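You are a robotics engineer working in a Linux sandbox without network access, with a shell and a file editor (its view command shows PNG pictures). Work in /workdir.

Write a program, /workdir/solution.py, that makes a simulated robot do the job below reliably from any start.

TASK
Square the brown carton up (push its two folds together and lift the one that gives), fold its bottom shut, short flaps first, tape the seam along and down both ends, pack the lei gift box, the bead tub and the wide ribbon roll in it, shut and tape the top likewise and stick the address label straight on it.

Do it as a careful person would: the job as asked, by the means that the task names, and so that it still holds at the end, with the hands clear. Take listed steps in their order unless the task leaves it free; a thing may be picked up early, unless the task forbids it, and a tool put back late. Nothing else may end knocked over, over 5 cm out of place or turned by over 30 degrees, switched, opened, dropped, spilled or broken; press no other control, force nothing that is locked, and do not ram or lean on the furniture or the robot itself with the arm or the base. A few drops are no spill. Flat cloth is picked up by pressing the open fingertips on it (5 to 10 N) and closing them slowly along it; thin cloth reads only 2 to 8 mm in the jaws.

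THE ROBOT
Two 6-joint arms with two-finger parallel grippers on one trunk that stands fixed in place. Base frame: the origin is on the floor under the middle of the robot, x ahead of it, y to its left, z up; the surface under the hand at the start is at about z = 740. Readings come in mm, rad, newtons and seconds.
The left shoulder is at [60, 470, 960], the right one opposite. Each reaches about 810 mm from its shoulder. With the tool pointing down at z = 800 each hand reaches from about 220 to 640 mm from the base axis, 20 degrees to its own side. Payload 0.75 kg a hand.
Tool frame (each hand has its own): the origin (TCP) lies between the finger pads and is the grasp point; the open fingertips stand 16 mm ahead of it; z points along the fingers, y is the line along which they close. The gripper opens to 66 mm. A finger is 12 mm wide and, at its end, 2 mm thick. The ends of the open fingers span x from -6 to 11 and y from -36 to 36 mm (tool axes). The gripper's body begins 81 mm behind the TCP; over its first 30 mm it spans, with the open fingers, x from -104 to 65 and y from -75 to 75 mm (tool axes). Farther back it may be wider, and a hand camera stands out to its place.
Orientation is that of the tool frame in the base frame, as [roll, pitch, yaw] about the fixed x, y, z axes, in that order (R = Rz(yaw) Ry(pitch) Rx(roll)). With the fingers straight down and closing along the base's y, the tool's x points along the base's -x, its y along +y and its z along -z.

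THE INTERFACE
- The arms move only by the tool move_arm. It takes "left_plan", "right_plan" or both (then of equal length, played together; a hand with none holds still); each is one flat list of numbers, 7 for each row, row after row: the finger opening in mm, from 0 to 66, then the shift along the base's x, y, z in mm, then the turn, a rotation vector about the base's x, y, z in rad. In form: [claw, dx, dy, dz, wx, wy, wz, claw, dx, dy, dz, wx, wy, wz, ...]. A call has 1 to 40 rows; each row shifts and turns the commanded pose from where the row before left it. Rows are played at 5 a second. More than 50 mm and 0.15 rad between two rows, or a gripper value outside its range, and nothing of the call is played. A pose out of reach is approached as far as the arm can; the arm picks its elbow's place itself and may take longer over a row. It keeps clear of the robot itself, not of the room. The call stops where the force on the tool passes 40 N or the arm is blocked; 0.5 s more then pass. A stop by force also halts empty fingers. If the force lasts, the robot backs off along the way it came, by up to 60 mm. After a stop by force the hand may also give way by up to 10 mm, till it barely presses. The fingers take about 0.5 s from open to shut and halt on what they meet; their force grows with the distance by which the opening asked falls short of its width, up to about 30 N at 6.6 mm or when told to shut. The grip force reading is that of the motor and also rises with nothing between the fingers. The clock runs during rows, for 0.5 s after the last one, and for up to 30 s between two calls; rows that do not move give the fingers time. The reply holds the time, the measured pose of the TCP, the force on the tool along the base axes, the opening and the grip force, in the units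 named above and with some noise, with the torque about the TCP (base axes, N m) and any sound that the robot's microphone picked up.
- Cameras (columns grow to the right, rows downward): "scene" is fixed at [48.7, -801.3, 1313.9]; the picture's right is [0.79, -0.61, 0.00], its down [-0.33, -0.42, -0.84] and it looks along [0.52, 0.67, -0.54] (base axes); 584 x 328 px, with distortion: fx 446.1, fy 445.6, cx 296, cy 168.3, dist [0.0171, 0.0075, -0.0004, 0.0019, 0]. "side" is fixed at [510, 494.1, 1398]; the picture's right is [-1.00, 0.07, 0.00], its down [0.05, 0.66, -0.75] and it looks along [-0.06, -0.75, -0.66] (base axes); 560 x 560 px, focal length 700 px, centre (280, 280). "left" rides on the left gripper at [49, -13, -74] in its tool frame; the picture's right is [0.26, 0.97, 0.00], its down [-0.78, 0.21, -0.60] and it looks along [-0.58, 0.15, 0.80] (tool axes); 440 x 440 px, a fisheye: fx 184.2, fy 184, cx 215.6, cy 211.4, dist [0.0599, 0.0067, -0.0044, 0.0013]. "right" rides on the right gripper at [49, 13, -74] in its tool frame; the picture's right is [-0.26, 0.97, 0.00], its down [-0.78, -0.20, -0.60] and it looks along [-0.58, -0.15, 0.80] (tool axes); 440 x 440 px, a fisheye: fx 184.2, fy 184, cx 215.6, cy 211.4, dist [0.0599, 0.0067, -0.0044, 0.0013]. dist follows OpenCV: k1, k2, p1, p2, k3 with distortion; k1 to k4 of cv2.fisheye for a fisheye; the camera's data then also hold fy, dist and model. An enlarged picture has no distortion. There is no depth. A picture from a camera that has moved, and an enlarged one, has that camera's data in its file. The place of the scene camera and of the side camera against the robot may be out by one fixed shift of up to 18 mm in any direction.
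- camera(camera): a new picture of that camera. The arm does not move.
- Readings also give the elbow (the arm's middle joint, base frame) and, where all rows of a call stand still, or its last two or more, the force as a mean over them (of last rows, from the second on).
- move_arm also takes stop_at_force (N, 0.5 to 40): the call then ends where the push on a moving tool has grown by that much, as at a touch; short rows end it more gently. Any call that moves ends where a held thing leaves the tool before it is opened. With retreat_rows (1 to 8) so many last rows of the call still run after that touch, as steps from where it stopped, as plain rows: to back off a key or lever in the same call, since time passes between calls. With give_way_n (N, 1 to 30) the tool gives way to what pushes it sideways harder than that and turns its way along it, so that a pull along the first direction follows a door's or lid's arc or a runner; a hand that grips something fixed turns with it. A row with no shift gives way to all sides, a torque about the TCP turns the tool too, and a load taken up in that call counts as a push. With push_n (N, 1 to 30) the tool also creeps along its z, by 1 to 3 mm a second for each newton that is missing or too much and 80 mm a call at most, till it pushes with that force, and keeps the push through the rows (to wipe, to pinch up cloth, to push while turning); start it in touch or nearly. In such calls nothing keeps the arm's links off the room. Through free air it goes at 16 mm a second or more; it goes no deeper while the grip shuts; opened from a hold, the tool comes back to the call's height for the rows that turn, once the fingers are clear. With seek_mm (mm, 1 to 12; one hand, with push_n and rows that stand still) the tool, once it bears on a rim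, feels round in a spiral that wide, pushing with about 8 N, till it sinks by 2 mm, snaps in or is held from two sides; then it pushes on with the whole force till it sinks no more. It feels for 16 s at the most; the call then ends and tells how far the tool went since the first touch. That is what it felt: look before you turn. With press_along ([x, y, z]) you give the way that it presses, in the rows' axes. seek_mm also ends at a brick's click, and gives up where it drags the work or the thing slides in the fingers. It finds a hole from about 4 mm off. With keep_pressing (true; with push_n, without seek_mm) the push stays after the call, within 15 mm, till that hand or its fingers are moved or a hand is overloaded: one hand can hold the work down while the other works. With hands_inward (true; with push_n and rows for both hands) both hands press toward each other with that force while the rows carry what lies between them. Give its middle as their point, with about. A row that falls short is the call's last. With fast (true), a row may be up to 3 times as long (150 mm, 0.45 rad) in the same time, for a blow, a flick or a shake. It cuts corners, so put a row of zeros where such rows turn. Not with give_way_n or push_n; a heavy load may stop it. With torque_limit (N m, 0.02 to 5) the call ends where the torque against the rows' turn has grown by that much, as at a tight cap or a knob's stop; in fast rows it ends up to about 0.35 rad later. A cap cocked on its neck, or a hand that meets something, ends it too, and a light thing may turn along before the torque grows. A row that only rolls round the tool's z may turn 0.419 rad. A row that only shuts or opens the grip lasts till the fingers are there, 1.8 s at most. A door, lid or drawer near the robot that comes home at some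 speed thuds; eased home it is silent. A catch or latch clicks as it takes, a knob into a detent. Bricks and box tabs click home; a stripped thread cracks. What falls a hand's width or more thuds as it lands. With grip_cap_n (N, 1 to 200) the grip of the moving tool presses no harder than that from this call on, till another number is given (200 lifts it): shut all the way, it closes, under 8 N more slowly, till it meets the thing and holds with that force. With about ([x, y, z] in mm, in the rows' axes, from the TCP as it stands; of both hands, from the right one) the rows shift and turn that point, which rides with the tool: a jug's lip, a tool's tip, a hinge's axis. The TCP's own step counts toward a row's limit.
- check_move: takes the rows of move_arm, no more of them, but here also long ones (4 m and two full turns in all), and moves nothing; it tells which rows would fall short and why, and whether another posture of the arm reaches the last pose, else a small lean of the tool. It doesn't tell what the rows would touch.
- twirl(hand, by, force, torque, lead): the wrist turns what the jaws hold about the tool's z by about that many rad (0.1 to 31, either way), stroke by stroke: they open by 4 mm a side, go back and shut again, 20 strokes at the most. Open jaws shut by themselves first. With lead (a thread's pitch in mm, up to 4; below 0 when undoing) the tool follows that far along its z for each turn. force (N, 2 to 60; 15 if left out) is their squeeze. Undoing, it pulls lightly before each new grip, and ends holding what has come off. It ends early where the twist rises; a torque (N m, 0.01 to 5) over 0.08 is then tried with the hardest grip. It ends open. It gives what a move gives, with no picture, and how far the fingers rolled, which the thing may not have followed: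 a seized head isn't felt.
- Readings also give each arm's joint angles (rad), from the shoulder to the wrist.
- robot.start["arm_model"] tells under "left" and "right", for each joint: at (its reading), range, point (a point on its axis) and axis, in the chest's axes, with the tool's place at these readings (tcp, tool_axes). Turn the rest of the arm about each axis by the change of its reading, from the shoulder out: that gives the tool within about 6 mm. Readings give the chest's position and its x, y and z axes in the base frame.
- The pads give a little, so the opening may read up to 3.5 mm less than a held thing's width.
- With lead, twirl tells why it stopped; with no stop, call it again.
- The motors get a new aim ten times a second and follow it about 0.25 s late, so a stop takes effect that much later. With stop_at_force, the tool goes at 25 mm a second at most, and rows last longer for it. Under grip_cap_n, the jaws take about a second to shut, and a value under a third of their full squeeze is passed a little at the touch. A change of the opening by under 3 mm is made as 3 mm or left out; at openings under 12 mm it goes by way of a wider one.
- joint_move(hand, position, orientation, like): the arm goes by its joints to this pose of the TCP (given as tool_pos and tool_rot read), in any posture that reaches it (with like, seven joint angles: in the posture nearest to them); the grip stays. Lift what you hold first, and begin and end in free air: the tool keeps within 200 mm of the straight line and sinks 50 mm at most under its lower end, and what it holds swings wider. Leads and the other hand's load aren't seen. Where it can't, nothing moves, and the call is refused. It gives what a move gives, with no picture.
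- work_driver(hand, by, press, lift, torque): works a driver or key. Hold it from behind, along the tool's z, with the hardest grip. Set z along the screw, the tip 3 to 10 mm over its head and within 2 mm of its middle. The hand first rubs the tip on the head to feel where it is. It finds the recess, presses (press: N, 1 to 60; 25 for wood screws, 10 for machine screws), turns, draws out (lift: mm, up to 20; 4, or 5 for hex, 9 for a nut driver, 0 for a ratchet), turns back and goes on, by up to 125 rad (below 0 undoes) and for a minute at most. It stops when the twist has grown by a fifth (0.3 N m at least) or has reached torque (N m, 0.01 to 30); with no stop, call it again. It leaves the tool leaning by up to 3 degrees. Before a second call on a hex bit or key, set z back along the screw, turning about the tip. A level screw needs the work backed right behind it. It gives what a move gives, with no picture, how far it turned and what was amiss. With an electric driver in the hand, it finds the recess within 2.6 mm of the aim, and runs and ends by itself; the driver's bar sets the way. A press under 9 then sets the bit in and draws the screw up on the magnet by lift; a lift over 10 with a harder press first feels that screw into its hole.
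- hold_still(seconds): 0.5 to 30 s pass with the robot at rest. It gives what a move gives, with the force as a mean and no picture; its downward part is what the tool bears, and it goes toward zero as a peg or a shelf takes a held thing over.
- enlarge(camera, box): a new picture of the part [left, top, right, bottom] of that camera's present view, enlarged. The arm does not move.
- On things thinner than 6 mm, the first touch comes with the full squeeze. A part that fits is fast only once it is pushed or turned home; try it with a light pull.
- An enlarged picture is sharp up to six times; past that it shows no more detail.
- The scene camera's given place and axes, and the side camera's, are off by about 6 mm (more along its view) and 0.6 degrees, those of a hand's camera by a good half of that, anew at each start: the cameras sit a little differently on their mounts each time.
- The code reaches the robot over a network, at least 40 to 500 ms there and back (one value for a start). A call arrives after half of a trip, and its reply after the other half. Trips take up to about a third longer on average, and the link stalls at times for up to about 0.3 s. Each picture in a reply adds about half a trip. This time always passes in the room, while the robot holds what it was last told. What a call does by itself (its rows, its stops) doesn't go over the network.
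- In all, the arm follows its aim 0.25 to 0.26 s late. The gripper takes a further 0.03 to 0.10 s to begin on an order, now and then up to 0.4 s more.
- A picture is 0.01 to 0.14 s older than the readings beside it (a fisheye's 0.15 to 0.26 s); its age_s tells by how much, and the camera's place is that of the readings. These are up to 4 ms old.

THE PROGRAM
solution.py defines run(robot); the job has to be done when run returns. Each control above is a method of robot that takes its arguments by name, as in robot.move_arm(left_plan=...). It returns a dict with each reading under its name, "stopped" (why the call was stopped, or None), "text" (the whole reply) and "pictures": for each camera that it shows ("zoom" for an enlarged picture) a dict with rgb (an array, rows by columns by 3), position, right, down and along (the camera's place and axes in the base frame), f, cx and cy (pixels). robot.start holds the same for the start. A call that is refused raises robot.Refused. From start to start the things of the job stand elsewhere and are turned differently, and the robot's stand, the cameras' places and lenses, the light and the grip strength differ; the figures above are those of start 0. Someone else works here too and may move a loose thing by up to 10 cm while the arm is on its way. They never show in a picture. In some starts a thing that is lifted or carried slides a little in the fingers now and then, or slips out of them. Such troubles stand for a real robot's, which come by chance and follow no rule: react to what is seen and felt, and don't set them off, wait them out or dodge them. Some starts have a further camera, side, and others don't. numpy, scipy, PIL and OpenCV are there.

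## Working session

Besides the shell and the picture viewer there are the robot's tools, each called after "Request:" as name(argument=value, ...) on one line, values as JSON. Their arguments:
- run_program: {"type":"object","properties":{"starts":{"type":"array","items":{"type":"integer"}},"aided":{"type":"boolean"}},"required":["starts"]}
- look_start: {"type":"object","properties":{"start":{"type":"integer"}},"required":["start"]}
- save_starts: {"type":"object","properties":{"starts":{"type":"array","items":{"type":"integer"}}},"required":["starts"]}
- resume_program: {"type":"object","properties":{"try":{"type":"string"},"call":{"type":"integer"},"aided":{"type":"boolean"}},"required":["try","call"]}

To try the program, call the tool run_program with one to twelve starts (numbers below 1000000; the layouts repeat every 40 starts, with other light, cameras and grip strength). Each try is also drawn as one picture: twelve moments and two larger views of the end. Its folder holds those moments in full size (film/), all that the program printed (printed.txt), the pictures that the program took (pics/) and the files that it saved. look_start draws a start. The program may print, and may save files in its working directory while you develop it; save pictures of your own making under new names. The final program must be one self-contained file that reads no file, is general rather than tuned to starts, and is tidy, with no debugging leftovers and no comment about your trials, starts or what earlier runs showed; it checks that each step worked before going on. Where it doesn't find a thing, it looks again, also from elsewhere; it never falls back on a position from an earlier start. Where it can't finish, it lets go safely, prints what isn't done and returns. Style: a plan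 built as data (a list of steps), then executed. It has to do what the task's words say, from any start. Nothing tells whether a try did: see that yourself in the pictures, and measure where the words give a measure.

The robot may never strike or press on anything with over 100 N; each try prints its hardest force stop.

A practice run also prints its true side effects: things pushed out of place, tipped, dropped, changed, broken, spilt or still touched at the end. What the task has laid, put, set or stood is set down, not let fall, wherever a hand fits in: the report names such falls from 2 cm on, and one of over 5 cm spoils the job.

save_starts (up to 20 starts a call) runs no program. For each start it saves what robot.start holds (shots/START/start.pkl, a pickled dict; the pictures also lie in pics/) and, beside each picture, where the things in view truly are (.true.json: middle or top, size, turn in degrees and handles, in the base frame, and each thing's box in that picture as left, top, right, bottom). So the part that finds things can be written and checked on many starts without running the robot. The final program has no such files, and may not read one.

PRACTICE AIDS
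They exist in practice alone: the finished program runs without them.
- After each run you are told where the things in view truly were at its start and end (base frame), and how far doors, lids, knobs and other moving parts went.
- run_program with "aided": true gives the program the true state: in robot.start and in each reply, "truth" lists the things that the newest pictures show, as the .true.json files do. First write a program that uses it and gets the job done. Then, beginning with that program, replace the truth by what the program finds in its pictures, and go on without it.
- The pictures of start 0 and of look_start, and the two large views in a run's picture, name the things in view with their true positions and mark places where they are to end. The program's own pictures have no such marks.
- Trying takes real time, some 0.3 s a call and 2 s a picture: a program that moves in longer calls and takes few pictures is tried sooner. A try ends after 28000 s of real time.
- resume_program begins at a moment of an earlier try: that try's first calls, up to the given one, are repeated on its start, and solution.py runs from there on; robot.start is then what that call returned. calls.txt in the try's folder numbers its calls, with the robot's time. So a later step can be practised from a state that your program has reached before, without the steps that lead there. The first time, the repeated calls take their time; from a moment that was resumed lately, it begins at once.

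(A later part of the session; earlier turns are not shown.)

```bash
cd /workdir && sed -n 520,995p src/f_job.py; cat src/g_plan.py
```

```text
            R, aims = lean(bearing(carton.wall(i).R[:, 1]), tilt, roll), []
            for angle, grip, force in ((23, 66, 0), (55, 66, 0), (80, 66, 3), (105, 66, 5), (128, 56, 5), (OVERBENT, 25, 3)):
                at = carton.flap(i, angle)(0, -CARD / 2, 43)
                aims.append(Aim(placed(points(TIP[0], np.sign(roll) * grip / 2, TIP[2]), at, R), grip, -force * UP,
                                folded(carton, [i], angle + 6)))
            return aims

        stages = [(0, 52, 0, 18), (0, 52, 0, 0)] + [(a, 52, min(4, a / 8), 0) for a in np.linspace(14, 82, 6)]
        options, choose = grid(0, 0, 0, (92, 86, 80, 74), (80, 72, 64), (0, 180)), self.room.choose
        return [{hand: choose(hand, partial(on_flap, carton, i, stages, 56), options, abs(options[3] - 86) / 60, [])
                 for hand, i in SHORT_FLAP.items()},
                {hand: choose(hand, partial(straddling, i), grid((24, 27, 30), (-90, 90)), 0, [])
                 for hand, i in SHORT_FLAP.items()}]

    def fold_short_flaps(self):
        arms = self.arms
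        for step, (speed, rows, rest) in enumerate([(45, 15, 48), (35, 30, 92)]):
            paths = self.ready(self.short_flaps_plan)[step]
            if min(self.carton.upper[1::2]) > rest - 12:
                continue
            self.approach(**each(paths, lambda path: path[0]))
            arms.move(**each(paths, lambda path: path[1:5]), speed=speed)
            note("lag", *[length(arm.pose(TIP) - arm.aim.pose(TIP)) for arm in arms.arm.values()])
            if step == 0 and max(length(arm.pose(TIP) - arm.aim.pose(TIP)) for arm in arms.arm.values()) > 26:
                self.let_go(**each(paths, lambda path: path[0]))
                self.spread_flaps(min(self.carton.upper[2] / KEPT, -22))
                raise Trouble("the short flaps were caught on a long one")
            arms.move(**each(paths, lambda path: path[5:]), speed=speed, wait=rows)
            note("see")
            arms.move(**each(paths, lambda path: [moved(aim, 0) for aim in path[-2::-1]]), speed=60)
            self.room.carton = folded(self.carton, (1, 3), rest)
        self.check_flaps((1, 3), 80)

    def bending_plan(self, hand, angle, carton, beside=()):
        """How a hand pinches its long flap, bends it to an angle, and lets it spring back."""
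        def path(reach, *hold):
            first, *bent, last = (pinching(folded(carton, [i], each), i, *hold, reach)
                                  for each in (*np.linspace(carton.upper[i], angle, 8), KEPT * angle))
            return [backed(first, 65), first] + [replace(aim, grip=10) for aim in bent] + [last, backed(last, 70)]

        i = LONG_FLAP[hand]
        if hand == "right":
            options = grid(36, -10, range(0, 26, 5), (0, 180))
        else:
            options = grid((52, 58), (60, 70, 80), range(25, 86 if carton.upper[3] > 60 else 46, 5), (0, 180))
        return self.room.choose(hand, path, options, options[2] / 100, list(beside))

    def bend(self, **paths):
        arms = self.arms
        self.park(*(hand for hand in HANDS if hand not in paths))
        self.approach(**each(paths, lambda path: path[0]))
        arms.move(**each(paths, lambda path: path[1]), speed=70)
        for hand in paths:
            self.pinch(hand)
        arms.move(**each(paths, lambda path: [replace(aim, grip=0, push=-5 * UP) for aim in path[1:-2]]),
                  speed=40, turn=25, wait=20)
        note("see")
        arms.move(**each(paths, lambda path: [moved(path[-2], 0, 0)] + path[-2:-1] * 4 + path[-1:]), speed=80)

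    def spreading_plan(self, angle, carton):
        right = self.bending_plan("right", -24, carton)
        return dict(right=right, left=self.bending_plan("left", angle, carton, right))

    def spread_flaps(self, angle):
        """Bend the near long flap out a little and the far one by an angle, so that their twists on the carton cancel."""
        self.bend(**self.ready(partial(self.spreading_plan, angle)))
        self.room.carton = folded(folded(self.carton, [0], -12), [2], KEPT * angle)
        self.check_flaps([2], -90, KEPT * angle + 14)

    def fold_far_flap(self):
        """The far long flap is pinched, since a push would slide or tip the carton."""
        self.bend(left=self.ready(partial(self.bending_plan, "left", 72), self.near_flap_plan, self.taping_plan))
        self.room.carton = folded(self.carton, [2], KEPT * 72)
        self.check_flaps([2], 30)

    def near_flap_plan(self, carton):
        """How the left hand shuts the far flap, rolled so that it leaves the right room to shut the near one."""
        room, first = self.room, min(carton.upper[0], 20)
        far = [(40, 50, 0, 18)] + [(a, 50, (a - 40) / 10, 0) for a in range(40, 91, 10)] + [(90, 50, 18, 0)]
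        near = [(first, *stage) for stage in ((40, 0, 20), (5, 0, 1), (10, 0, 6), (64, 0, 6), (64, 1, 0))]
        near += [(a, 64 - a / 6, 3.5, 0) for a in np.linspace(first + 15, 90, 6)]
        lefts = grid(-45, range(0, 76, 15), (45, 60, 75), (30, GRIPPING), (30, 35, GRIPPING), range(0, 360, 20))
        rights = grid((-45, -30), 0, 0, range(20, 80, 10), range(0, 70, 10), 0)
        for _ in range(4):
            left = None
            with room.trying():
                left = room.choose("left", partial(on_flap, carton, 2, far, 0), lefts, (lefts[1] + lefts[4]) / 300, [])
                lefts = lefts[:, lefts[5] != room.chosen[5]]
                return left, room.choose("right", partial(on_flap, left[-1].carton, 0, near, 60), rights, rights[0] / 200, left[-1:])
            if not left:
                break
        raise Trouble("the hands have no room on the long flaps")

    def fold_near_flap(self):
        """The right hand backs the carton while the left presses the far flap shut, and then folds the near one."""
        arms, (left, (over, backing, *right)) = self.arms, self.ready(self.near_flap_plan, self.taping_plan)
        self.approach(left=left[0], right=over)
        arms.move(right=backing, speed=45)
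        arms.move(left=left[1:], right=[replace(backing, push=-aim.push * (1, 1, 0)) for aim in left[1:]], speed=45)
        note("lag", length(arms["left"].pose(TIP) - left[-1].pose(TIP)))
        if length(arms["left"].pose(TIP) - left[-1].pose(TIP)) > 24:
            raise Trouble("the far flap has not shut")
        arms.move(right=right, left=[replace(left[-1], push=left[-1].push - aim.push * (1, 1, 0)) for aim in right],
                  speed=45, wait=20)
        note("see")
        self.let_go(left=moved(left[-1], self.carton.pose.way(-20, 5, 80)),
                    right=moved(right[-1], self.carton.pose.way(0, -15, 75)))
        self.room.carton = folded(self.carton, (0, 2), 52)
        self.check_flaps([0], 30)

    # ------------------------------------------------------------ packing

    def holding(self, item, at, heading, tilt, offset, roll, carton=None):
        """Aims over and round an item that stands at a place, with its length along a heading."""
        grasp = placed(vec(2, 0, 6), points(offset, 0, item.size[2] / 2 - 9), lean(0, tilt, roll))
        aim = Aim(Frame(at, rot_z(heading)) @ grasp, 66, carton=carton)
        return [moved(aim, 60 * UP), aim]

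    def transfer_plan(self, hand, name, item, goal, tilts, offsets, carton=None):
        """The heading, tilt, offset and roll with which a hand can take an item and set it at a goal."""
        def path(heading, *hold):
            return (self.holding(item, item.pose.p, heading, *hold, carton)
                    + self.holding(item, goal.p, goal.yaw, *hold, carton))

        options = grid(item.pose.yaw + np.arange(0, 360, 15 if item.round else 180), tilts, offsets, (0, 180))
        self.room.choose(hand, path, options, abs(options[1]) / 200 + abs(options[2]) / 100, [], (name,), [1])
        return self.room.chosen

    def transfer(self, hand, name, goal, plan, height):
        """Take an item and let it down from a height to a goal."""
        room, arms, arm, (heading, *hold) = self.room, self.arms, self.arms[hand], plan

        def set_down(pose, height):
            place = self.holding(item, pose.p, pose.yaw, *hold)[1]
            room.travel(**{hand: moved(place, height * UP, 0)})
            arms.settle(hand)
            arms.move(**{hand: moved(place, 26 * UP, 0)}, speed=80)
            arms.settle(hand)
            arms.move(**{hand: moved(place, 0, 0)}, speed=30)
            note("see")
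            if arm.has_lost_it() or length(arm.pose.p - place.pose.p) > 12:
                raise Trouble(f"the {name} has not come to its place")
            arm.empty()
            self.put_back = None
            self.eyes.put(name, pose)
            arms.move(**{hand: [place] * 4 + [moved(place, height * UP)]})

        item = room.things[name][0]
        room.travel(**{hand: self.holding(item, item.pose.p, heading, *hold)[0]})
        item = replace(item, pose=self.eyes.confirm(name, hand))
        heading += 0 if item.round else wrap(item.pose.yaw - heading, 180)
        over, grasp = self.holding(item, item.pose.p, heading, *hold)
        arms.move(**{hand: moved(grasp, 30 * UP)}, speed=80)
        arms.settle(hand)
        arms.move(**{hand: grasp}, speed=50)
        if abs(arms.squeeze(hand, 8) - item.size[1]) > 6:
            arms.move(**{hand: [grasp] * 4 + [over]})
            raise Trouble(f"the {name} is not in the fingers")
        in_hand, reach = grasp.pose.inverse() @ item.pose, (item.size[0] - item.size[1]) / 2
        arm.cargo, arm.holds = np.array([(*in_hand(x, 0, 0), 28) for x in (-reach, 0, reach)]), item.size[1]
        self.taken, self.put_back = name, partial(set_down, Frame(item.pose.p, rot_z(heading)), 60)
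        del room.things[name]
        arms.move(**{hand: moved(over, 0, 0)}, speed=80)
        set_down(goal, height)

    def packing_plan(self, name, item, carton):
        return self.transfer_plan("right", name, item, carton.pose @ PACKED[name], range(-24, 17, 4),
                                  0 if item.round else range(0, 21, 4), carton)

    def passing_plan(self, name, carton):
        """Where the right hand cannot take an item: the spot where the left sets it down for it, and how."""
        room, item = self.room, self.room.things[name][0]
        with room.trying():
            self.packing_plan(name, item, carton)
            return None
        x, y, yaw = grid(range(280, 461, 20), range(-120, 101, 20), -60 if item.round else range(-180, -29, 15))
        spots = Frame(points(x, y, TABLE_Z + item.size[2] / 2), rot_z(yaw))
        reach = (item.size[0] - item.size[1]) / 2
        balls = np.stack([np.c_[spots(along, 0, 0), np.full(len(x), 30)] for along in (-reach, 0, reach)])
        free = np.minimum(distances(balls, room.blocks(carton, (name, "table"))), self.eyes.on_table(balls[..., :3]) - 30).min(0)
        far = np.max([length(spots.p - shoulder) for shoulder in SHOULDER.values()], 0)
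        merit = np.minimum(free, 60) - far - abs(yaw + 90) / 3
        for i in [i for i in np.argsort(-merit) if free[i] > 14 and far[i] < 660][:30:2]:
            with room.trying():
                spot = Frame(spots.p[i], spots.R[i])
                self.packing_plan(name, replace(item, pose=spot), carton)
                return spot, self.transfer_plan("left", name, item, spot, range(0, 31, 10), 0, carton)
        raise Trouble(f"there is no free place to pass the {name} on")

    def pack(self, name):
        inside = lambda: np.all(abs(self.carton.pose.inverse()(self.eyes.poses[name].p))[:2] < (END, SIDE))
        if name not in self.room.things:
            with suppress(Trouble):
                self.eyes.seek(name, HANDS[int(self.eyes.poses[name].p[1] < 0)])
            if inside():
                return self.room.things.pop(name, None)
        self.set_upright(name)
        if passing := self.ready(partial(self.passing_plan, name)):
            self.park("right")
            self.transfer("left", name, *passing, 60)
        plan = self.packing_plan(name, self.room.things[name][0], self.carton)
        self.park("left")
        self.transfer("right", name, self.carton.pose @ PACKED[name], plan, 172 - PACKED[name].p[2])
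        del self.room.things[name]

    # ------------------------------------------------------------ taping

    def gun_plan(self, grips, *guns):
        """Aims over the gun's handle, and round it as the gun goes through some poses."""
        def path(along, *way):
            grasps = [Aim(gun @ Frame(GUN_GRIP + points(along, 0, 0), lean(*way)), 60) for gun in guns]
            return [moved(grasps[0], 65 * UP)] + grasps

        return self.room.choose("right", path, grips, abs(grips.T) @ (0.01, 0.2, 0.02, 0.002), None, ("gun",), [1])

    def grip_gun(self, force, grips, *later):
        """Shut the right hand on the gun's handle; gives the aims that have it there and in some later poses."""
        self.room.travel(right=self.gun_plan(grips, self.eyes.poses["gun"], *later)[0])
        grips, gun = grips[:, grips[3] == self.room.chosen[3]], self.eyes.confirm("gun", "right")
        for back in (0, 5, 10):   # too wide a grip has a finger on the gun's side plate
            _, *grasps = self.gun_plan((grips.T - (back, 0, 0, 0)).T, gun, *later)
            self.arms.move(right=[Aim(grip=60)] * (4 if back else 0) + [moved(grasps[0], 40 * UP)], speed=60)
            self.arms.settle("right")
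            self.arms.move(right=grasps[0], speed=60)
            if (width := self.arms.squeeze("right", force)) < HANDLE_WIDTH + 2.7:
                break
        if abs(width - HANDLE_WIDTH) > 8:
            raise Trouble("the gun's handle is not in the fingers")
        note("width", self.arms["right"].width)
        return [moved(grasp, 0, 0) for grasp in grasps]

    def release_gun(self, gun):
        here = Aim(self.arms["right"].aim.pose, 60)
        self.eyes.put("gun", gun)
        self.arms.move(right=[here] * 4 + [moved(here, 70 * UP)])

    def room_for_gun(self, gun, blocks=None):
        blocks = blocks or self.room.blocks(without=("gun", "table"))
        return distances(np.c_[gun(GUN_BALLS[:, :3]), GUN_BALLS[:, 3]], blocks).min()

    def gun_way(self, start, goal):
        """As much of the gun's way over the table to a goal as the room and the wrist allow in one go."""
        for shift, turn in sorted(grid((0, 0.5, 1), (0, 0.3, 0.6, 1)).T, key=sum)[:0:-1]:
            way = [Frame(start.toward(goal, done * shift).p, start.toward(goal, done * turn).R) for done in np.linspace(0.2, 1, 5)]
            if min(map(self.room_for_gun, way)) > min(self.room_for_gun(start), self.room_for_gun(goal), 5) - 8:
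                with self.room.trying():
                    self.gun_plan(SLIDING_GRIPS, start, *way)
                    return way
        raise Trouble("the gun has no room")

    def shift_gun(self, goal, within=12):
        for _ in range(6):
            start = self.set_upright("gun")
            if length(start.p - goal.p) < within and abs(wrap(start.yaw - goal.yaw)) < 10:
                return
            self.park("left")
            way = self.gun_way(start, goal)
            self.arms.move(right=[moved(aim, 3 * UP) for aim in self.grip_gun(200, SLIDING_GRIPS, *way)], speed=60, turn=25)
            self.arms.settle("right", within=3)
            self.release_gun(way[-1])
            self.eyes.confirm("gun", "right")
        raise Trouble("the gun does not slide")

    def clear_gun(self):
        """Slide the gun to the right as far as there is room, so that a hand fits beside the carton."""
        x, home, z = self.gun_home.p
        places = [Frame((max(x, 420), y, z)) for y in range(-680, int(home) - 25, 20)]
        self.gun_place = next((place for place in places if self.room_for_gun(place) > 30), self.gun_home)
        self.shift_gun(self.gun_place)

    def restore_gun(self):
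        """Slide the gun back to where it was found, or as near to that as the carton lets it."""
        places = [self.gun_home.shifted((0, -aside, 0)) for aside in range(0, 36, 5)]
        self.shift_gun(next((place for place in places if self.room_for_gun(place, self.carton.blocks()) > 5), places[-1]))

    def take_gun(self):
        """Lift the gun with a light grip, so that it swivels nose down till its handle rests on the hand."""
        grasp, = self.grip_gun(12, TAPING_GRIPS)
        self.taken, self.put_back = "gun", partial(self.lay_gun_down, self.eyes.poses["gun"], grasp)
        del self.room.things["gun"]
        self.hold_gun(GUN_HELD)
        self.arms.move(right=moved(grasp, 190 * UP), speed=70, wait=2)
        self.arms.squeeze("right")
        self.gun_hanging = self.eyes.gun_in_hand(GUN_HELD)
        self.hold_gun(self.gun_hanging)

    def hold_gun(self, in_hand):
        right, self.gun_in_hand = self.arms["right"], in_hand
        right.contact, right.load, right.load_at = in_hand(ROLLER), GUN_WEIGHT, in_hand(GUN_ROLL)
        right.cargo, right.holds = np.column_stack([in_hand(GUN_BALLS[:, :3]), GUN_BALLS[:, 3]]), HANDLE_WIDTH

    def lay_gun_down(self, gun, grasp):
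        """Let the gun down nose first, so that it swivels back to level in the fingers."""
        self.room.travel(right=moved(grasp, 190 * UP))
        self.arms.move(right=moved(grasp, 30 * UP), speed=70)
        self.arms["right"].empty()
        self.put_back = None
        self.arms.move(right=grasp, speed=30)
        self.release_gun(gun)

    def stroke(self, carton, legs):
        """The aims that have the roller over the seam, with the handle slanting the way that it goes,
        though less than asked where the arm would be stretched or come near the robot's stand.
        The hand keeps its attitude if the gun swivels, since that only brings the roller to lie flat.
        On the ends it leans aside a little, so that the push holds the handle against the hand."""
        box, upright = carton.pose, np.array([[0, 1, 0], [0, 0, -1], [-1, 0, 0]]) @ self.gun_hanging.R.T
        _, aside, down = upright @ (self.gun_hanging(ROLLER) - PADS)
        aims, less, skew, self.slant_lost = [], np.arange(0, 25, 2), np.degrees((aside - 3) / down).clip(0, 5), 0
        for x, z, slant, push in legs:
            at = (x, 0, z) + self.felt + self.lead
            R = rot_y(np.sign(slant) * less - slant) @ rot_x(skew * min(abs(slant) / 55, 1)) @ upright
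            poses, i = box @ placed(self.gun_in_hand(ROLLER), at, R), 0
            if abs(slant) > 45:
                q, spare = posture("right", poses)
                ease = np.minimum(spare - 28, 200 * (JOINT_RANGE[1, 1] + self.arms["right"].offset[1] - q[:, 1]) - 12)
                i = np.minimum(ease, distances(arm_balls("right", q, HANDLE_WIDTH), PLATFORM[:1]).min(1)).clip(max=0).argmax()
            self.slant_lost = max(self.slant_lost, less[i] * (1 if slant > 0 else 2.5))
            aims.append(Aim(Frame(poses.p[i], poses.R[i]), 0, box.way(push[0], 0, push[1])))
        return aims

    def taping_plan(self, carton):
        """Make sure that the gun can run over a carton, and give the left hand's holds."""
        self.gun_hanging, self.felt, self.lead = GUN_HELD, np.zeros(3), np.zeros(3)
        self.hold_gun(GUN_HELD)
        try:
            aims = self.stroke(carton, [TAPE_ON] + [legs[-1] for legs in TAPE_START + TAPE_TOP + TAPE_END] + [TAPE_OFF])
            self.room.allow(12 - self.slant_lost * 1.2, "gun")
            self.room.choose("right", lambda _: aims, grid(0), 0, [], ("carton", "gun"), [1])
            return [self.press_top(carton, *part) for part in TAPE_RUN]
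        finally:
            self.arms["right"].empty()

    def roll(self, strokes, hold):
        """Follow strokes of the roller. What it misses along a push tells where the carton is; what it misses
        where it is free to go is made up for by aiming beyond. A stroke that has left the seam is made again."""
        def lifted(x, z, slant, push):
            return (*(x, z) - 6 * unit(push), slant, FREE)

        right, box = self.arms["right"], self.carton.pose.inverse()
        for stroke in strokes:
            x, z, _, push = end = stroke[-1]
            pressed = np.abs((push[0], 0, push[1])) > 4
            again = [lifted(*end), lifted(*self.rolled[:3], push), self.rolled, end] if pressed.any() else [end]
            for legs in [stroke] + [again] * 3:
                aims = self.stroke(self.carton, legs)
                self.arms.move(right=aims, left=[countering(hold, aim) for aim in aims], speed=55, turn=28, wait=1)
                self.hold_gun(self.eyes.gun_in_hand(self.gun_in_hand))
                miss = (x, 0, z) + self.felt - box(right.pose(right.contact))
                note("roll", vec(x, z), miss, self.lead, self.felt)
                if length(right.contact - self.gun_hanging(ROLLER)) > (50 if x > -END else 85):
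                    raise Trouble("the gun has slid in the fingers")
                if length(miss * pressed) > 16 or length(right.aim.pose.p - right.pose.p) > 40:
                    raise Trouble("the roller is not on the carton")
                lag = box.way(right.aim.pose(right.contact) - right.pose(right.contact))
                self.lead = np.clip(self.lead + 0.7 * (lag - self.lead) * ~pressed, -14, 14)
                self.felt = self.felt - miss * pressed * (1, 0, 0.5)
                if abs(miss[1]) < 7 and (pressed.any() or length(miss) < 7):
                    break
            self.rolled = end

    def press_top(self, carton, grip, places, strokes):
        """Left-hand aims over and on the carton's top, as near its middle as the gun's strokes allow."""
        box, beside = carton.pose, self.stroke(carton, sum(strokes, []))

        def path(x, y, heading, tilt, roll):
            aim = Aim(touching(box(x, y, TOP), lean(box.yaw + heading, tilt, roll), -UP), grip, -18 * UP,
                      replace(carton, upper=SHUT))
            return [moved(aim, 65 * UP if grip else 38 * UP)] + [countering(aim, stroke) for stroke in beside]

        options = grid(range(-85, -24, 10), places, range(-20, 21, 10) if grip else range(-75, 1, 15),
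                       range(20, GRIPPING + 1, 10), range(0, 360, 180 if grip else 20))
        x, y, heading = options[:3]
        cost = abs(heading) * grip / 6600 + (y - x) / 100
        return self.room.choose("left", path, options, cost, [beside[0]] + beside)[:2]

    def tape(self):
        """Run tape up one end, along the seam and down the other, while the left hand holds the carton."""
        self.shift_gun(self.gun_place, 30)
        if self.carton.upper == SHUT and self.eyes.sees_tape():
            return
        holds = self.ready(self.taping_plan)
        self.take_gun()
        self.room.travel(right=self.stroke(self.carton, [TAPE_ON])[0])
        for (grip, _, strokes), (over, on) in zip(TAPE_RUN, holds):
            self.approach(left=over)
            self.arms.move(left=[replace(on, push=on.push * grip / 200), on], speed=50)
            self.room.carton = on.carton
            self.roll(strokes, on)
            note("see")
            self.let_go(left=over)
        self.park("left")
        self.arms.move(right=self.stroke(self.carton, [TAPE_OFF]), speed=55, turn=28)
        self.put_back()
        if not self.eyes.sees_tape():
            raise Trouble("the tape has a gap")

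    # ------------------------------------------------------------ labelling

    def label_plan(self, carton):
        """How the left hand takes the label by the end that stands out, and how it swings it down about its other end."""
        def pinch(frame, grip, way):
            return Aim(frame @ placed(TIP, vec(LABEL[0] / 2 - LABEL_FREE, 0, 0), lean(*way)), grip, carton=carton)

        def taking(*way):
            aims = [pinch(self.eyes.poses["label"] @ Frame((x, 0, z)), grip, way)
                    for x, z, grip in ((-48, 40, 66), (-43, 8, 26), (4 * min(self.room.failures, 2), 0, 26))]
            return aims + [moved(aims[-1], (-110, 0, z), 0) for z in (50, 100)]

        def laying(tilt):
            droop = np.radians(84 - 0.7 * tilt)
            stages = [(LABEL_FREE * (1 - np.cos(part * droop)), LABEL_FREE * np.sin(part * droop) + gap, 0)
                      for part, gap in ((1, 40), (1, 10), (0.85, 0), (0.45, 0), (0, 7))]
            stages += [(0, 7, 10), (-12, 8, 10), (-40, 14, 10), (-70, 60, 10)]
            return [pinch(carton.pose @ LABELLED @ Frame(points(x, 0, z)), grip, (turn, tilt, roll)) for x, z, grip in stages]

        ways, tilts = grid(range(-35, 36, 5), range(55, 71, 3), (90, -90)), grid(range(43, 68, 3))
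        take = self.room.choose("left", taking, ways, (abs(ways[0]) + abs(ways[1] - 64)) / 12, [], ("label",))
        turn, _, roll = self.room.chosen
        return take, self.room.choose("left", laying, tilts, abs(tilts[0] - 64) / 12, [])

    def take_label(self):
        arms, left = self.arms, self.arms["left"]
        if left.holds:
            return
        self.room.travel(right=PARKED["right"], left=self.ready(self.label_plan)[0][0])
        self.eyes.confirm("label", "left")
        (over, before, pinch, *away), self.label_way = self.label_plan(self.carton)
        self.room.travel(left=over)
        for aim, speed in ((before, 80), (pinch, 40)):
            arms.move(left=aim, speed=speed)
            arms.settle("left")
        light = self.eyes.feeder_light()
        arms.squeeze("left")
        arms.move(left=away, speed=40)
        note("light", 100 * light, 100 * self.eyes.feeder_light())
        if self.eyes.feeder_light() > 0.85 * light:
            raise Trouble("the label is still on its backing")
        hanging = left.aim.pose(TIP) + self.eyes.poses["label"].way((35, 65), 0, (-15, -50))
        left.cargo, left.holds = np.c_[left.aim.pose.inverse()(hanging), (35, 35)], 0.1

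    def lay_label(self):
        """Lay the label on free end first; the right hand holds it down while the left lets go."""
        arms, way = self.arms, self.label_way
        if not arms["left"].holds:
            return
        self.room.travel(right=PARKED["right"], left=way[0])
        arms.move(left=way[1])
        arms.settle("left")
        arms.move(left=way[2:5], speed=30, wait=1)
        note("see")
        over, *pressing, off = self.dabbing_plan(0)
        self.room.travel(right=over)
        arms.move(right=pressing[:-1], speed=50)
        arms["left"].empty()
        arms.move(left=way[5:6] * 5 + way[6:], speed=30)
        arms.move(right=[pressing[-1], off], speed=50)

    def dabbing_plan(self, *places):
        def path(tilt, roll):
            aims = [Aim(self.carton.pose @ LABELLED @ touching(vec(x, 0, 0), lean(180, tilt, roll), -UP), 44, -6 * UP)
                    for x in places]
            dabs = [[moved(aim, 15 * UP), moved(aim, 0), aim, aim, aim, moved(aim, 15 * UP)] for aim in aims]
            return [moved(aims[0], 40 * UP), *sum(dabs, []), moved(aims[-1], 40 * UP)]

        return self.room.choose("right", path, grid((10, 20, 30), (0, 180)))

    def press_label(self):
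        over, *dabs = self.dabbing_plan(45, 20, -22, -46)
        self.room.travel(right=over)
        self.arms.move(right=dabs, speed=50)
        self.park("left")
        if not self.eyes.sees_label(self.carton.pose @ LABELLED):
            raise Trouble("the label does not lie straight")
from f_job import *

# ---------------------------------------------------------------- the plan

TRIES = 8
PLAN = [
    ("find the things", Job.survey),
    ("make room beside the carton", Job.clear_gun),
    ("square the carton up", Job.square),
    ("stand it bottom up", Job.stand_on_end),
    ("fold the bottom's short flaps", Job.fold_short_flaps),
    ("fold the bottom's far long flap", Job.fold_far_flap),
    ("fold the bottom's near long flap", Job.fold_near_flap),
    ("tape the bottom", Job.tape),
    ("turn the carton over", Job.turn_over),
    ("bend the long flaps out of the way", Job.spread_flaps, -88),
    ("pack the lei gift box", Job.pack, "gift box"),
    ("pack the ribbon roll", Job.pack, "ribbon roll"),
    ("pack the bead tub", Job.pack, "bead tub"),
    ("fold the top's short flaps", Job.fold_short_flaps),
    ("fold the top's far long flap", Job.fold_far_flap),
    ("fold the top's near long flap", Job.fold_near_flap),
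    ("tape the top", Job.tape),
    ("take the label off its backing", Job.take_label),
    ("lay it on the carton", Job.lay_label),
    ("press it on", Job.press_label),
    ("put the tape gun back", Job.restore_gun),
    ("take the hands away", Job.park, *HANDS),
]


def attempt(job, name, action, *arguments):
    """Try a step till its checks pass; after a failure the hands let go and it begins with a new look."""
    failures = (Trouble, job.arms.robot.Refused)
    for job.room.failures in range(TRIES):
        try:
            if job.room.failures:
                job.recover()
            action(job, *arguments)
            return True
        except failures as trouble:
            note("trouble", trouble)
            print(f"{name}: {trouble}")
    for finish in (job.recover, partial(job.park, *HANDS)):
        with suppress(*failures):
            finish()
    return False


def run(robot):
    job = Job(robot)
    for number, step in enumerate(PLAN):
        if not attempt(job, *step):
            print("Not done: " + "; ".join(name for name, *_ in PLAN[number:]))
            return
```

```bash
cd /workdir && cat src/b_arm.py
```

```text
from a_geom import *
import re
from dataclasses import dataclass, field, replace

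# ---------------------------------------------------------------- the arms

HANDS = ("left", "right")
OTHER = dict(zip(HANDS, HANDS[::-1]))
SHOULDER = {"left": vec(60, 470, 960), "right": vec(60, -470, 960)}
UPPER_ARM, FOREARM, HAND, CRANK = 305.85, 300.0, 199.7, 0.196
JOINT_RANGE = np.array([[-3.054, 3.054], [-1.815, 1.2217], [0.035, 3.107],
                        [-3.054, 3.054], [-1.8326, 2.199], [-3.054, 3.054]])
JOINT_SIGNS = {"left": vec(-1, 1, 1, -1, 1, -1), "right": np.ones(6)}
STIFFNESS = vec(65, 265, 227, 78, 90, 10.4) * 1e3   # N mm per rad
SAG = vec(0, 1.87, 2, 12, 10, 0) * 1e-6            # rad per N mm of the arm's own weight
FRICTION = vec(1, 3, 5.6, 4.6, 5, 4) * 1e-3         # rad that a moving joint trails by
LOAD_FRICTION = vec(0, 1.45, 0, 0, 0, 0) * 1e-6     # more of it, per N mm of weight


HOOK = [lambda *a: None]   # note(
def note(*a): return HOOK[0](*a)


class Trouble(Exception):
    """A step did not come out as it should."""


def chain(hand, q):
    """The tool's pose, and each joint's place and axis."""
    d = np.moveaxis(np.degrees(q), -1, 0)
    waist = rot_z(d[0])
    elbow = SHOULDER[hand] + (waist @ rot_y(d[1] + np.degrees(CRANK)))[..., 2] * UPPER_ARM
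    forearm = waist @ rot_y(d[1] + d[2]) @ rot_z(d[3])
    wrist = elbow + forearm[..., 2] * FOREARM
    R = forearm @ rot_y(d[4]) @ rot_z(d[5])
    places = np.broadcast_arrays(SHOULDER[hand], SHOULDER[hand], elbow, wrist, wrist, wrist)
    axes = np.broadcast_arrays(UP, waist[..., 1], waist[..., 1], forearm[..., 2], forearm[..., 1], R[..., 2])
    return Frame(wrist + R[..., 2] * HAND, R), np.array(places), np.array(axes)


def posture(hand, pose, flip=1):
    """The joint angles that give a tool pose, with the wrist bent one way or the other, and the reach left."""
    w = pose(0, 0, -HAND) - SHOULDER[hand]
    spare = UPPER_ARM + FOREARM - length(w)
    d = np.clip(length(w), 10, UPPER_ARM + FOREARM - 0.01)
    rise = np.arccos((UPPER_ARM ** 2 + d * d - FOREARM ** 2) / (2 * UPPER_ARM * d))
    bend = np.arccos((d * d - UPPER_ARM ** 2 - FOREARM ** 2) / (2 * UPPER_ARM * FOREARM))
    q = [np.radians(bearing(w)), np.arctan2(length(w[..., :2]), w[..., 2]) - rise - CRANK, bend + CRANK]
    M = rot_y(-np.degrees(q[1] + q[2])) @ rot_z(-np.degrees(q[0])) @ pose.R
    q += [np.arctan2(flip * M[..., 1, 2], flip * M[..., 0, 2]), flip * np.arccos(np.clip(M[..., 2, 2], -1, 1)),
          np.arctan2(flip * M[..., 2, 1], -flip * M[..., 2, 0])]
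    return np.stack(q, -1), spare


def torques(places, axes, point, force, joints=6):
    """Joint torques (N mm) of a force at a point that the first so many joints carry."""
    torque = np.einsum("i...j,i...j->...i", axes, np.cross(point - places, force))
    torque[..., joints:] = 0
    return torque


def own_weight(tool, places, axes):
    shoulder, _, elbow, wrist = places[:4]
    return (torques(places, axes, 0.3 * shoulder + 0.7 * elbow, -7.85 * UP, 2)
            + torques(places, axes, 0.4 * elbow + 0.6 * wrist, -7.26 * UP, 3)
            + torques(places, axes, tool(-10, 0, -120), -9.32 * UP))


def shortfall(remark):
    found = re.search(r"short by ([\d.]+) mm and ([\d.]+) rad", remark)
    return float(found[1]) + HAND * float(found[2]) if found else 0


@dataclass
class Aim:
    """Where a tool is to be, how far open, and with what force it is to push there."""
    pose: Frame = None
    grip: float = None
    push: np.ndarray = field(default_factory=lambda: np.zeros(3))
    carton: object = None   # the carton as it will be by then, where the move changes it
    flip: int = 1           # the way that the wrist is bent
    q: np.ndarray = None    # the joint angles, where the arm is to go there by its joints


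class Arm:
    """Turns aims into rows, making up for the soft joints' sag and friction."""

    camera_error = Frame()                  # how its camera sits, against how it is said to
    contact = vec(0, 0, 12)                 # where in the tool frame its pushes act
    load, load_at = 0.0, vec(0, 0, 0)       # the weight that it carries, and where
    cargo, holds = np.zeros((0, 4)), 0.0    # that thing as balls in the tool frame, and its width
    guessed = False                         # whether the commanded pose is known only roughly

    def __init__(self, hand, reading):
        self.hand = hand
        self.offset = np.zeros(6)   # true joint angles less their readings
        self.read(reading)
        self.restart(self.width, sagging=0.6)

    def empty(self):
        self.contact, self.load, self.cargo, self.holds = Arm.contact, Arm.load, Arm.cargo, Arm.holds

    def has_lost_it(self):
        return self.width < self.holds - 8

    def read(self, reading):
        get = lambda name: reading[f"{self.hand}_{name}"]
        self.reading = Frame(get("tool_pos"), Rotation.from_euler("xyz", get("tool_rot")).as_matrix())
        self.force = np.array(reading.get(f"{self.hand}_mean force") or get("force"), float)
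        self.width = get("width")
        self.joints = np.delete(get("joint angles"), 2) * JOINT_SIGNS[self.hand]

    @property
    def pose(self):
        """Where the tool truly is."""
        true, read = (chain(self.hand, q)[0] for q in (self.joints + self.offset, self.joints))
        return true @ read.inverse() @ self.reading

    def restart(self, grip, sagging=0.0):
        """Take the measured pose as the commanded one, as the robot does after a stop."""
        self.q = self.loaded = self.joints + self.offset
        self.aim = Aim(self.pose, min(grip, 66), flip=np.sign(self.q[4]))
        self.slack, self.trim = np.zeros((2, 6))
        self.guess_command(sagging)

    def guess_command(self, sagging):
        """Take it that the tool hangs below its command by this part of the usual sag."""
        sag = sagging * SAG * own_weight(*chain(self.hand, self.joints + self.offset))
        self.command, self.guessed = chain(self.hand, self.joints - sag)[0] if sagging else self.reading, True

    def rebase(self):
        """Go on from where the tool is, with the command as it is."""
        known = self.command, self.guessed
        self.restart(self.aim.grip)
        self.command, self.guessed = known

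    def pushing(self, q, push):
        """The joint angles that are commanded to push with a force in a posture."""
        tool, places, axes = chain(self.hand, q)
        return q + torques(places, axes, tool(self.contact), push) / STIFFNESS

    def order(self, aim):
        """The opening and the pose to command for an aim."""
        self.q, spare = posture(self.hand, aim.pose, aim.flip) if aim.q is None else (aim.q, 0)
        self.aim = replace(aim, flip=np.sign(self.q[4]), q=None)
        if spare < 0:
            raise Trouble(f"a place is out of the {self.hand} arm's reach")
        tool, places, axes = chain(self.hand, self.q)
        weight = own_weight(tool, places, axes)
        load = torques(places, axes, tool(self.load_at), self.load * UP)
        loaded = self.pushing(self.q, aim.push) + self.trim + load / STIFFNESS
        self.slack = np.clip(self.slack + (loaded - self.loaded) / 0.004, -1, 1)
        self.loaded = loaded
        friction = FRICTION + LOAD_FRICTION * np.abs(weight)
        self.motors = loaded - self.offset - SAG * weight + 0.9 * friction * self.slack
        return 0 if self.holds else aim.grip, chain(self.hand, self.motors)[0]

    def rows(self, orders):
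        rows, self.sent = [], [self.command]
        for grip, pose in orders:
            shift, turn = pose.p - self.command.p, rotvec(pose.R @ self.command.R.T)
            shift *= min(1, 49.5 / (length(shift) + 1e-9))
            turn *= min(1, 0.149 / (length(turn) + 1e-9))
            self.command = Frame(self.command.p + shift, rot(turn) @ self.command.R)
            self.sent.append(self.command)
            rows += [float(v) for v in (grip, *shift, *turn)]
        return rows

    def cut_short(self, row, missing):
        """Account for a call that ended so far (mm, with turns taken at the hand's length) before the end of a row."""
        before, after = self.sent[row - 1:row + 1]
        whole = length(after.p - before.p) + HAND * length(rotvec(after.R @ before.R.T))
        self.command, self.guessed = after.toward(before, min(missing / (whole + 1e-6), 1)), True


class Arms:
    """Both arms, moved together through lists of aims."""

    def __init__(self, robot):
        self.robot = robot
        self.arm = {hand: Arm(hand, robot.start) for hand in HANDS}

    def __getitem__(self, hand):
        return self.arm[hand]

    def read(self, reply):
        for arm in self.arm.values():
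            arm.read(reply)
        return reply

    def move(self, speed=150, turn=35, wait=0, **paths):
        """Play left= and right= aims leg by leg, at so many mm and degrees a second."""
        paths = {h: list(p) if isinstance(p, list) else [p] for h, p in paths.items() if p}
        rows = {hand: [] for hand in paths}
        for leg in range(max(map(len, paths.values()))):
            legs, count = {}, 1
            for hand, path in paths.items():
                old = self[hand].aim
                new = path[leg] if leg < len(path) else old
                new = Aim(new) if isinstance(new, Frame) else new
                new = replace(new, pose=new.pose or old.pose, grip=old.grip if new.grip is None else new.grip)
                angle = np.degrees(length(rotvec(new.pose.R @ old.pose.R.T)))
                seconds = max(length(new.pose.p - old.pose.p) / speed, angle / turn, length(new.push - old.push) / 20)
                legs[hand], count = (old, self[hand].q, new), max(count, int(np.ceil(5 * seconds - 0.05)))
            for hand, (old, q, new) in legs.items():
                for part in np.arange(1, count + 1) / count:
                    rows[hand].append(self[hand].order(Aim(
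                        old.pose.toward(new.pose, part), new.grip, old.push + part * (new.push - old.push),
                        flip=old.flip, q=None if new.q is None else q + part * (new.q - q))))
        for hand in rows:
            rows[hand] += rows[hand][-1:] * wait
        self.play(rows)

    def play(self, orders, **options):
        """Send orders as rows. They go on where a row has fallen only a little short."""
        while any(orders.values()):
            plans = {f"{hand}_plan": self[hand].rows(some[:40]) for hand, some in orders.items()}
            reply = self.read(self.robot.move_arm(**options, **plans))
            done, short = 40, {key.split()[0]: reply[key] for key in reply if "out of reach" in key}
            if reply["stopped"]:
                done = self.after_stop(reply["stopped"], orders)
            elif short:
                done = int(re.search(r"\d+", str(short))[0])
                missing = {hand: shortfall(short.get(hand, "")) for hand in orders}
                note("short", str(short)[:150])
                for hand in orders:
                    self[hand].cut_short(done, missing[hand])
                if not 0 < max(missing.values()) < 35:
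                    raise Trouble(f"a move ended early: {short}")
            orders = {hand: some[done:] for hand, some in orders.items()}

    def after_stop(self, why, orders):
        """The row to go on from, where a hand has only brushed past something or still has what it held."""
        for hand, arm in self.arm.items():
            arm.guess_command(0.9)
            if hand not in orders:
                self.robot.move_arm(**{f"{hand}_plan": arm.rows([arm.order(arm.aim)] * 2)})
        left = re.search(r"row (\d+) \((\w+) hand\): the held thing left", why)
        if left and not self[left[2]].has_lost_it():
            return min(int(left[1]), max(map(len, orders.values())) - 1)
        for hand, some in orders.items():
            self[hand].restart(some[0][0])
        raise Trouble("a move ended early: " + why)

    def swing(self, hand, aims):
        """Go a short way by the joints, as rows hardly can where the wrist is straight."""
        arm, before = self[hand], dict(vars(self[hand]))
        arm.command, arm.guessed = arm.order(aims[-1])[1], False
        try:
            reply = self.robot.joint_move(hand=hand, position=arm.command.p.tolist(),
                                          orientation=Rotation.from_matrix(arm.command.R).as_euler("xyz").tolist(),
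                                          like=np.insert(arm.motors * JOINT_SIGNS[hand], 2, 0).tolist())
        except self.robot.Refused:
            note("refused", hand)
            vars(arm).update(before)
            return self.move(**{hand: aims}, speed=120, turn=20)
        if self.read(reply)["stopped"]:
            arm.restart(arm.aim.grip)
            raise Trouble("a move ended early: " + reply["stopped"])

    def check_place(self, hand):
        """A tool in free air is sent to its aim once more if it stands well off it, or its command is in doubt."""
        arm = self[hand]
        if np.abs(arm.joints + arm.offset - arm.q).max() > 0.3:
            arm.rebase()
            raise Trouble(f"the {hand} arm has not come to its place")
        if arm.guessed or length(arm.pose.p - arm.aim.pose.p) > 28:
            note("astray", hand, arm.pose.p - arm.aim.pose.p, arm.guessed)
            self.swing(hand, [arm.aim])

    def withdraw(self, hand):
        """Ease a hand's push, open it unless it carries something, and draw it back and up within the arm's reach."""
        arm = self[hand]
        arm.rebase()
        here = Aim(arm.pose, 0 if arm.width < 1.2 else min(arm.width + 25, 66))
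        away = here.pose.shifted(30 * UP - here.pose.way(0, 0, 55))
        inward = unit(SHOULDER[hand] - away(0, 0, -HAND)) * max(40 - posture(hand, away)[1], 0)
        q = posture(hand, away.shifted(inward), arm.aim.flip)[0].clip(*(JOINT_RANGE + (0.1, -0.1)).T + arm.offset)
        self.move(**{hand: [here, here, Aim(chain(hand, q)[0], q=q)]}, speed=60)
        self.swing(hand, [arm.aim])

    def rest(self, seconds):
        self.read(self.robot.hold_still(seconds=seconds))

    def squeeze(self, hand, force=200):
        """Shut the fingers with no more than this force."""
        arm = self[hand]
        self.play({hand: [arm.order(replace(arm.aim, grip=0))] * 6}, grip_cap_n=force)
        return arm.width

    def settle(self, *hands, within=1.5, tries=2):
        """Trim the commands until the free-standing tools read as aimed."""
        for _ in range(tries):
            off = [h for h in hands if np.linalg.norm(self[h].pose.p - self[h].aim.pose.p) > within]
            if not off:
                return
            for hand in off:
                arm = self[hand]
                arm.trim += 0.8 * np.clip(arm.q - posture(hand, arm.pose, arm.aim.flip)[0], -0.03, 0.03)
            self.move(**{hand: self[hand].aim for hand in off})
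```

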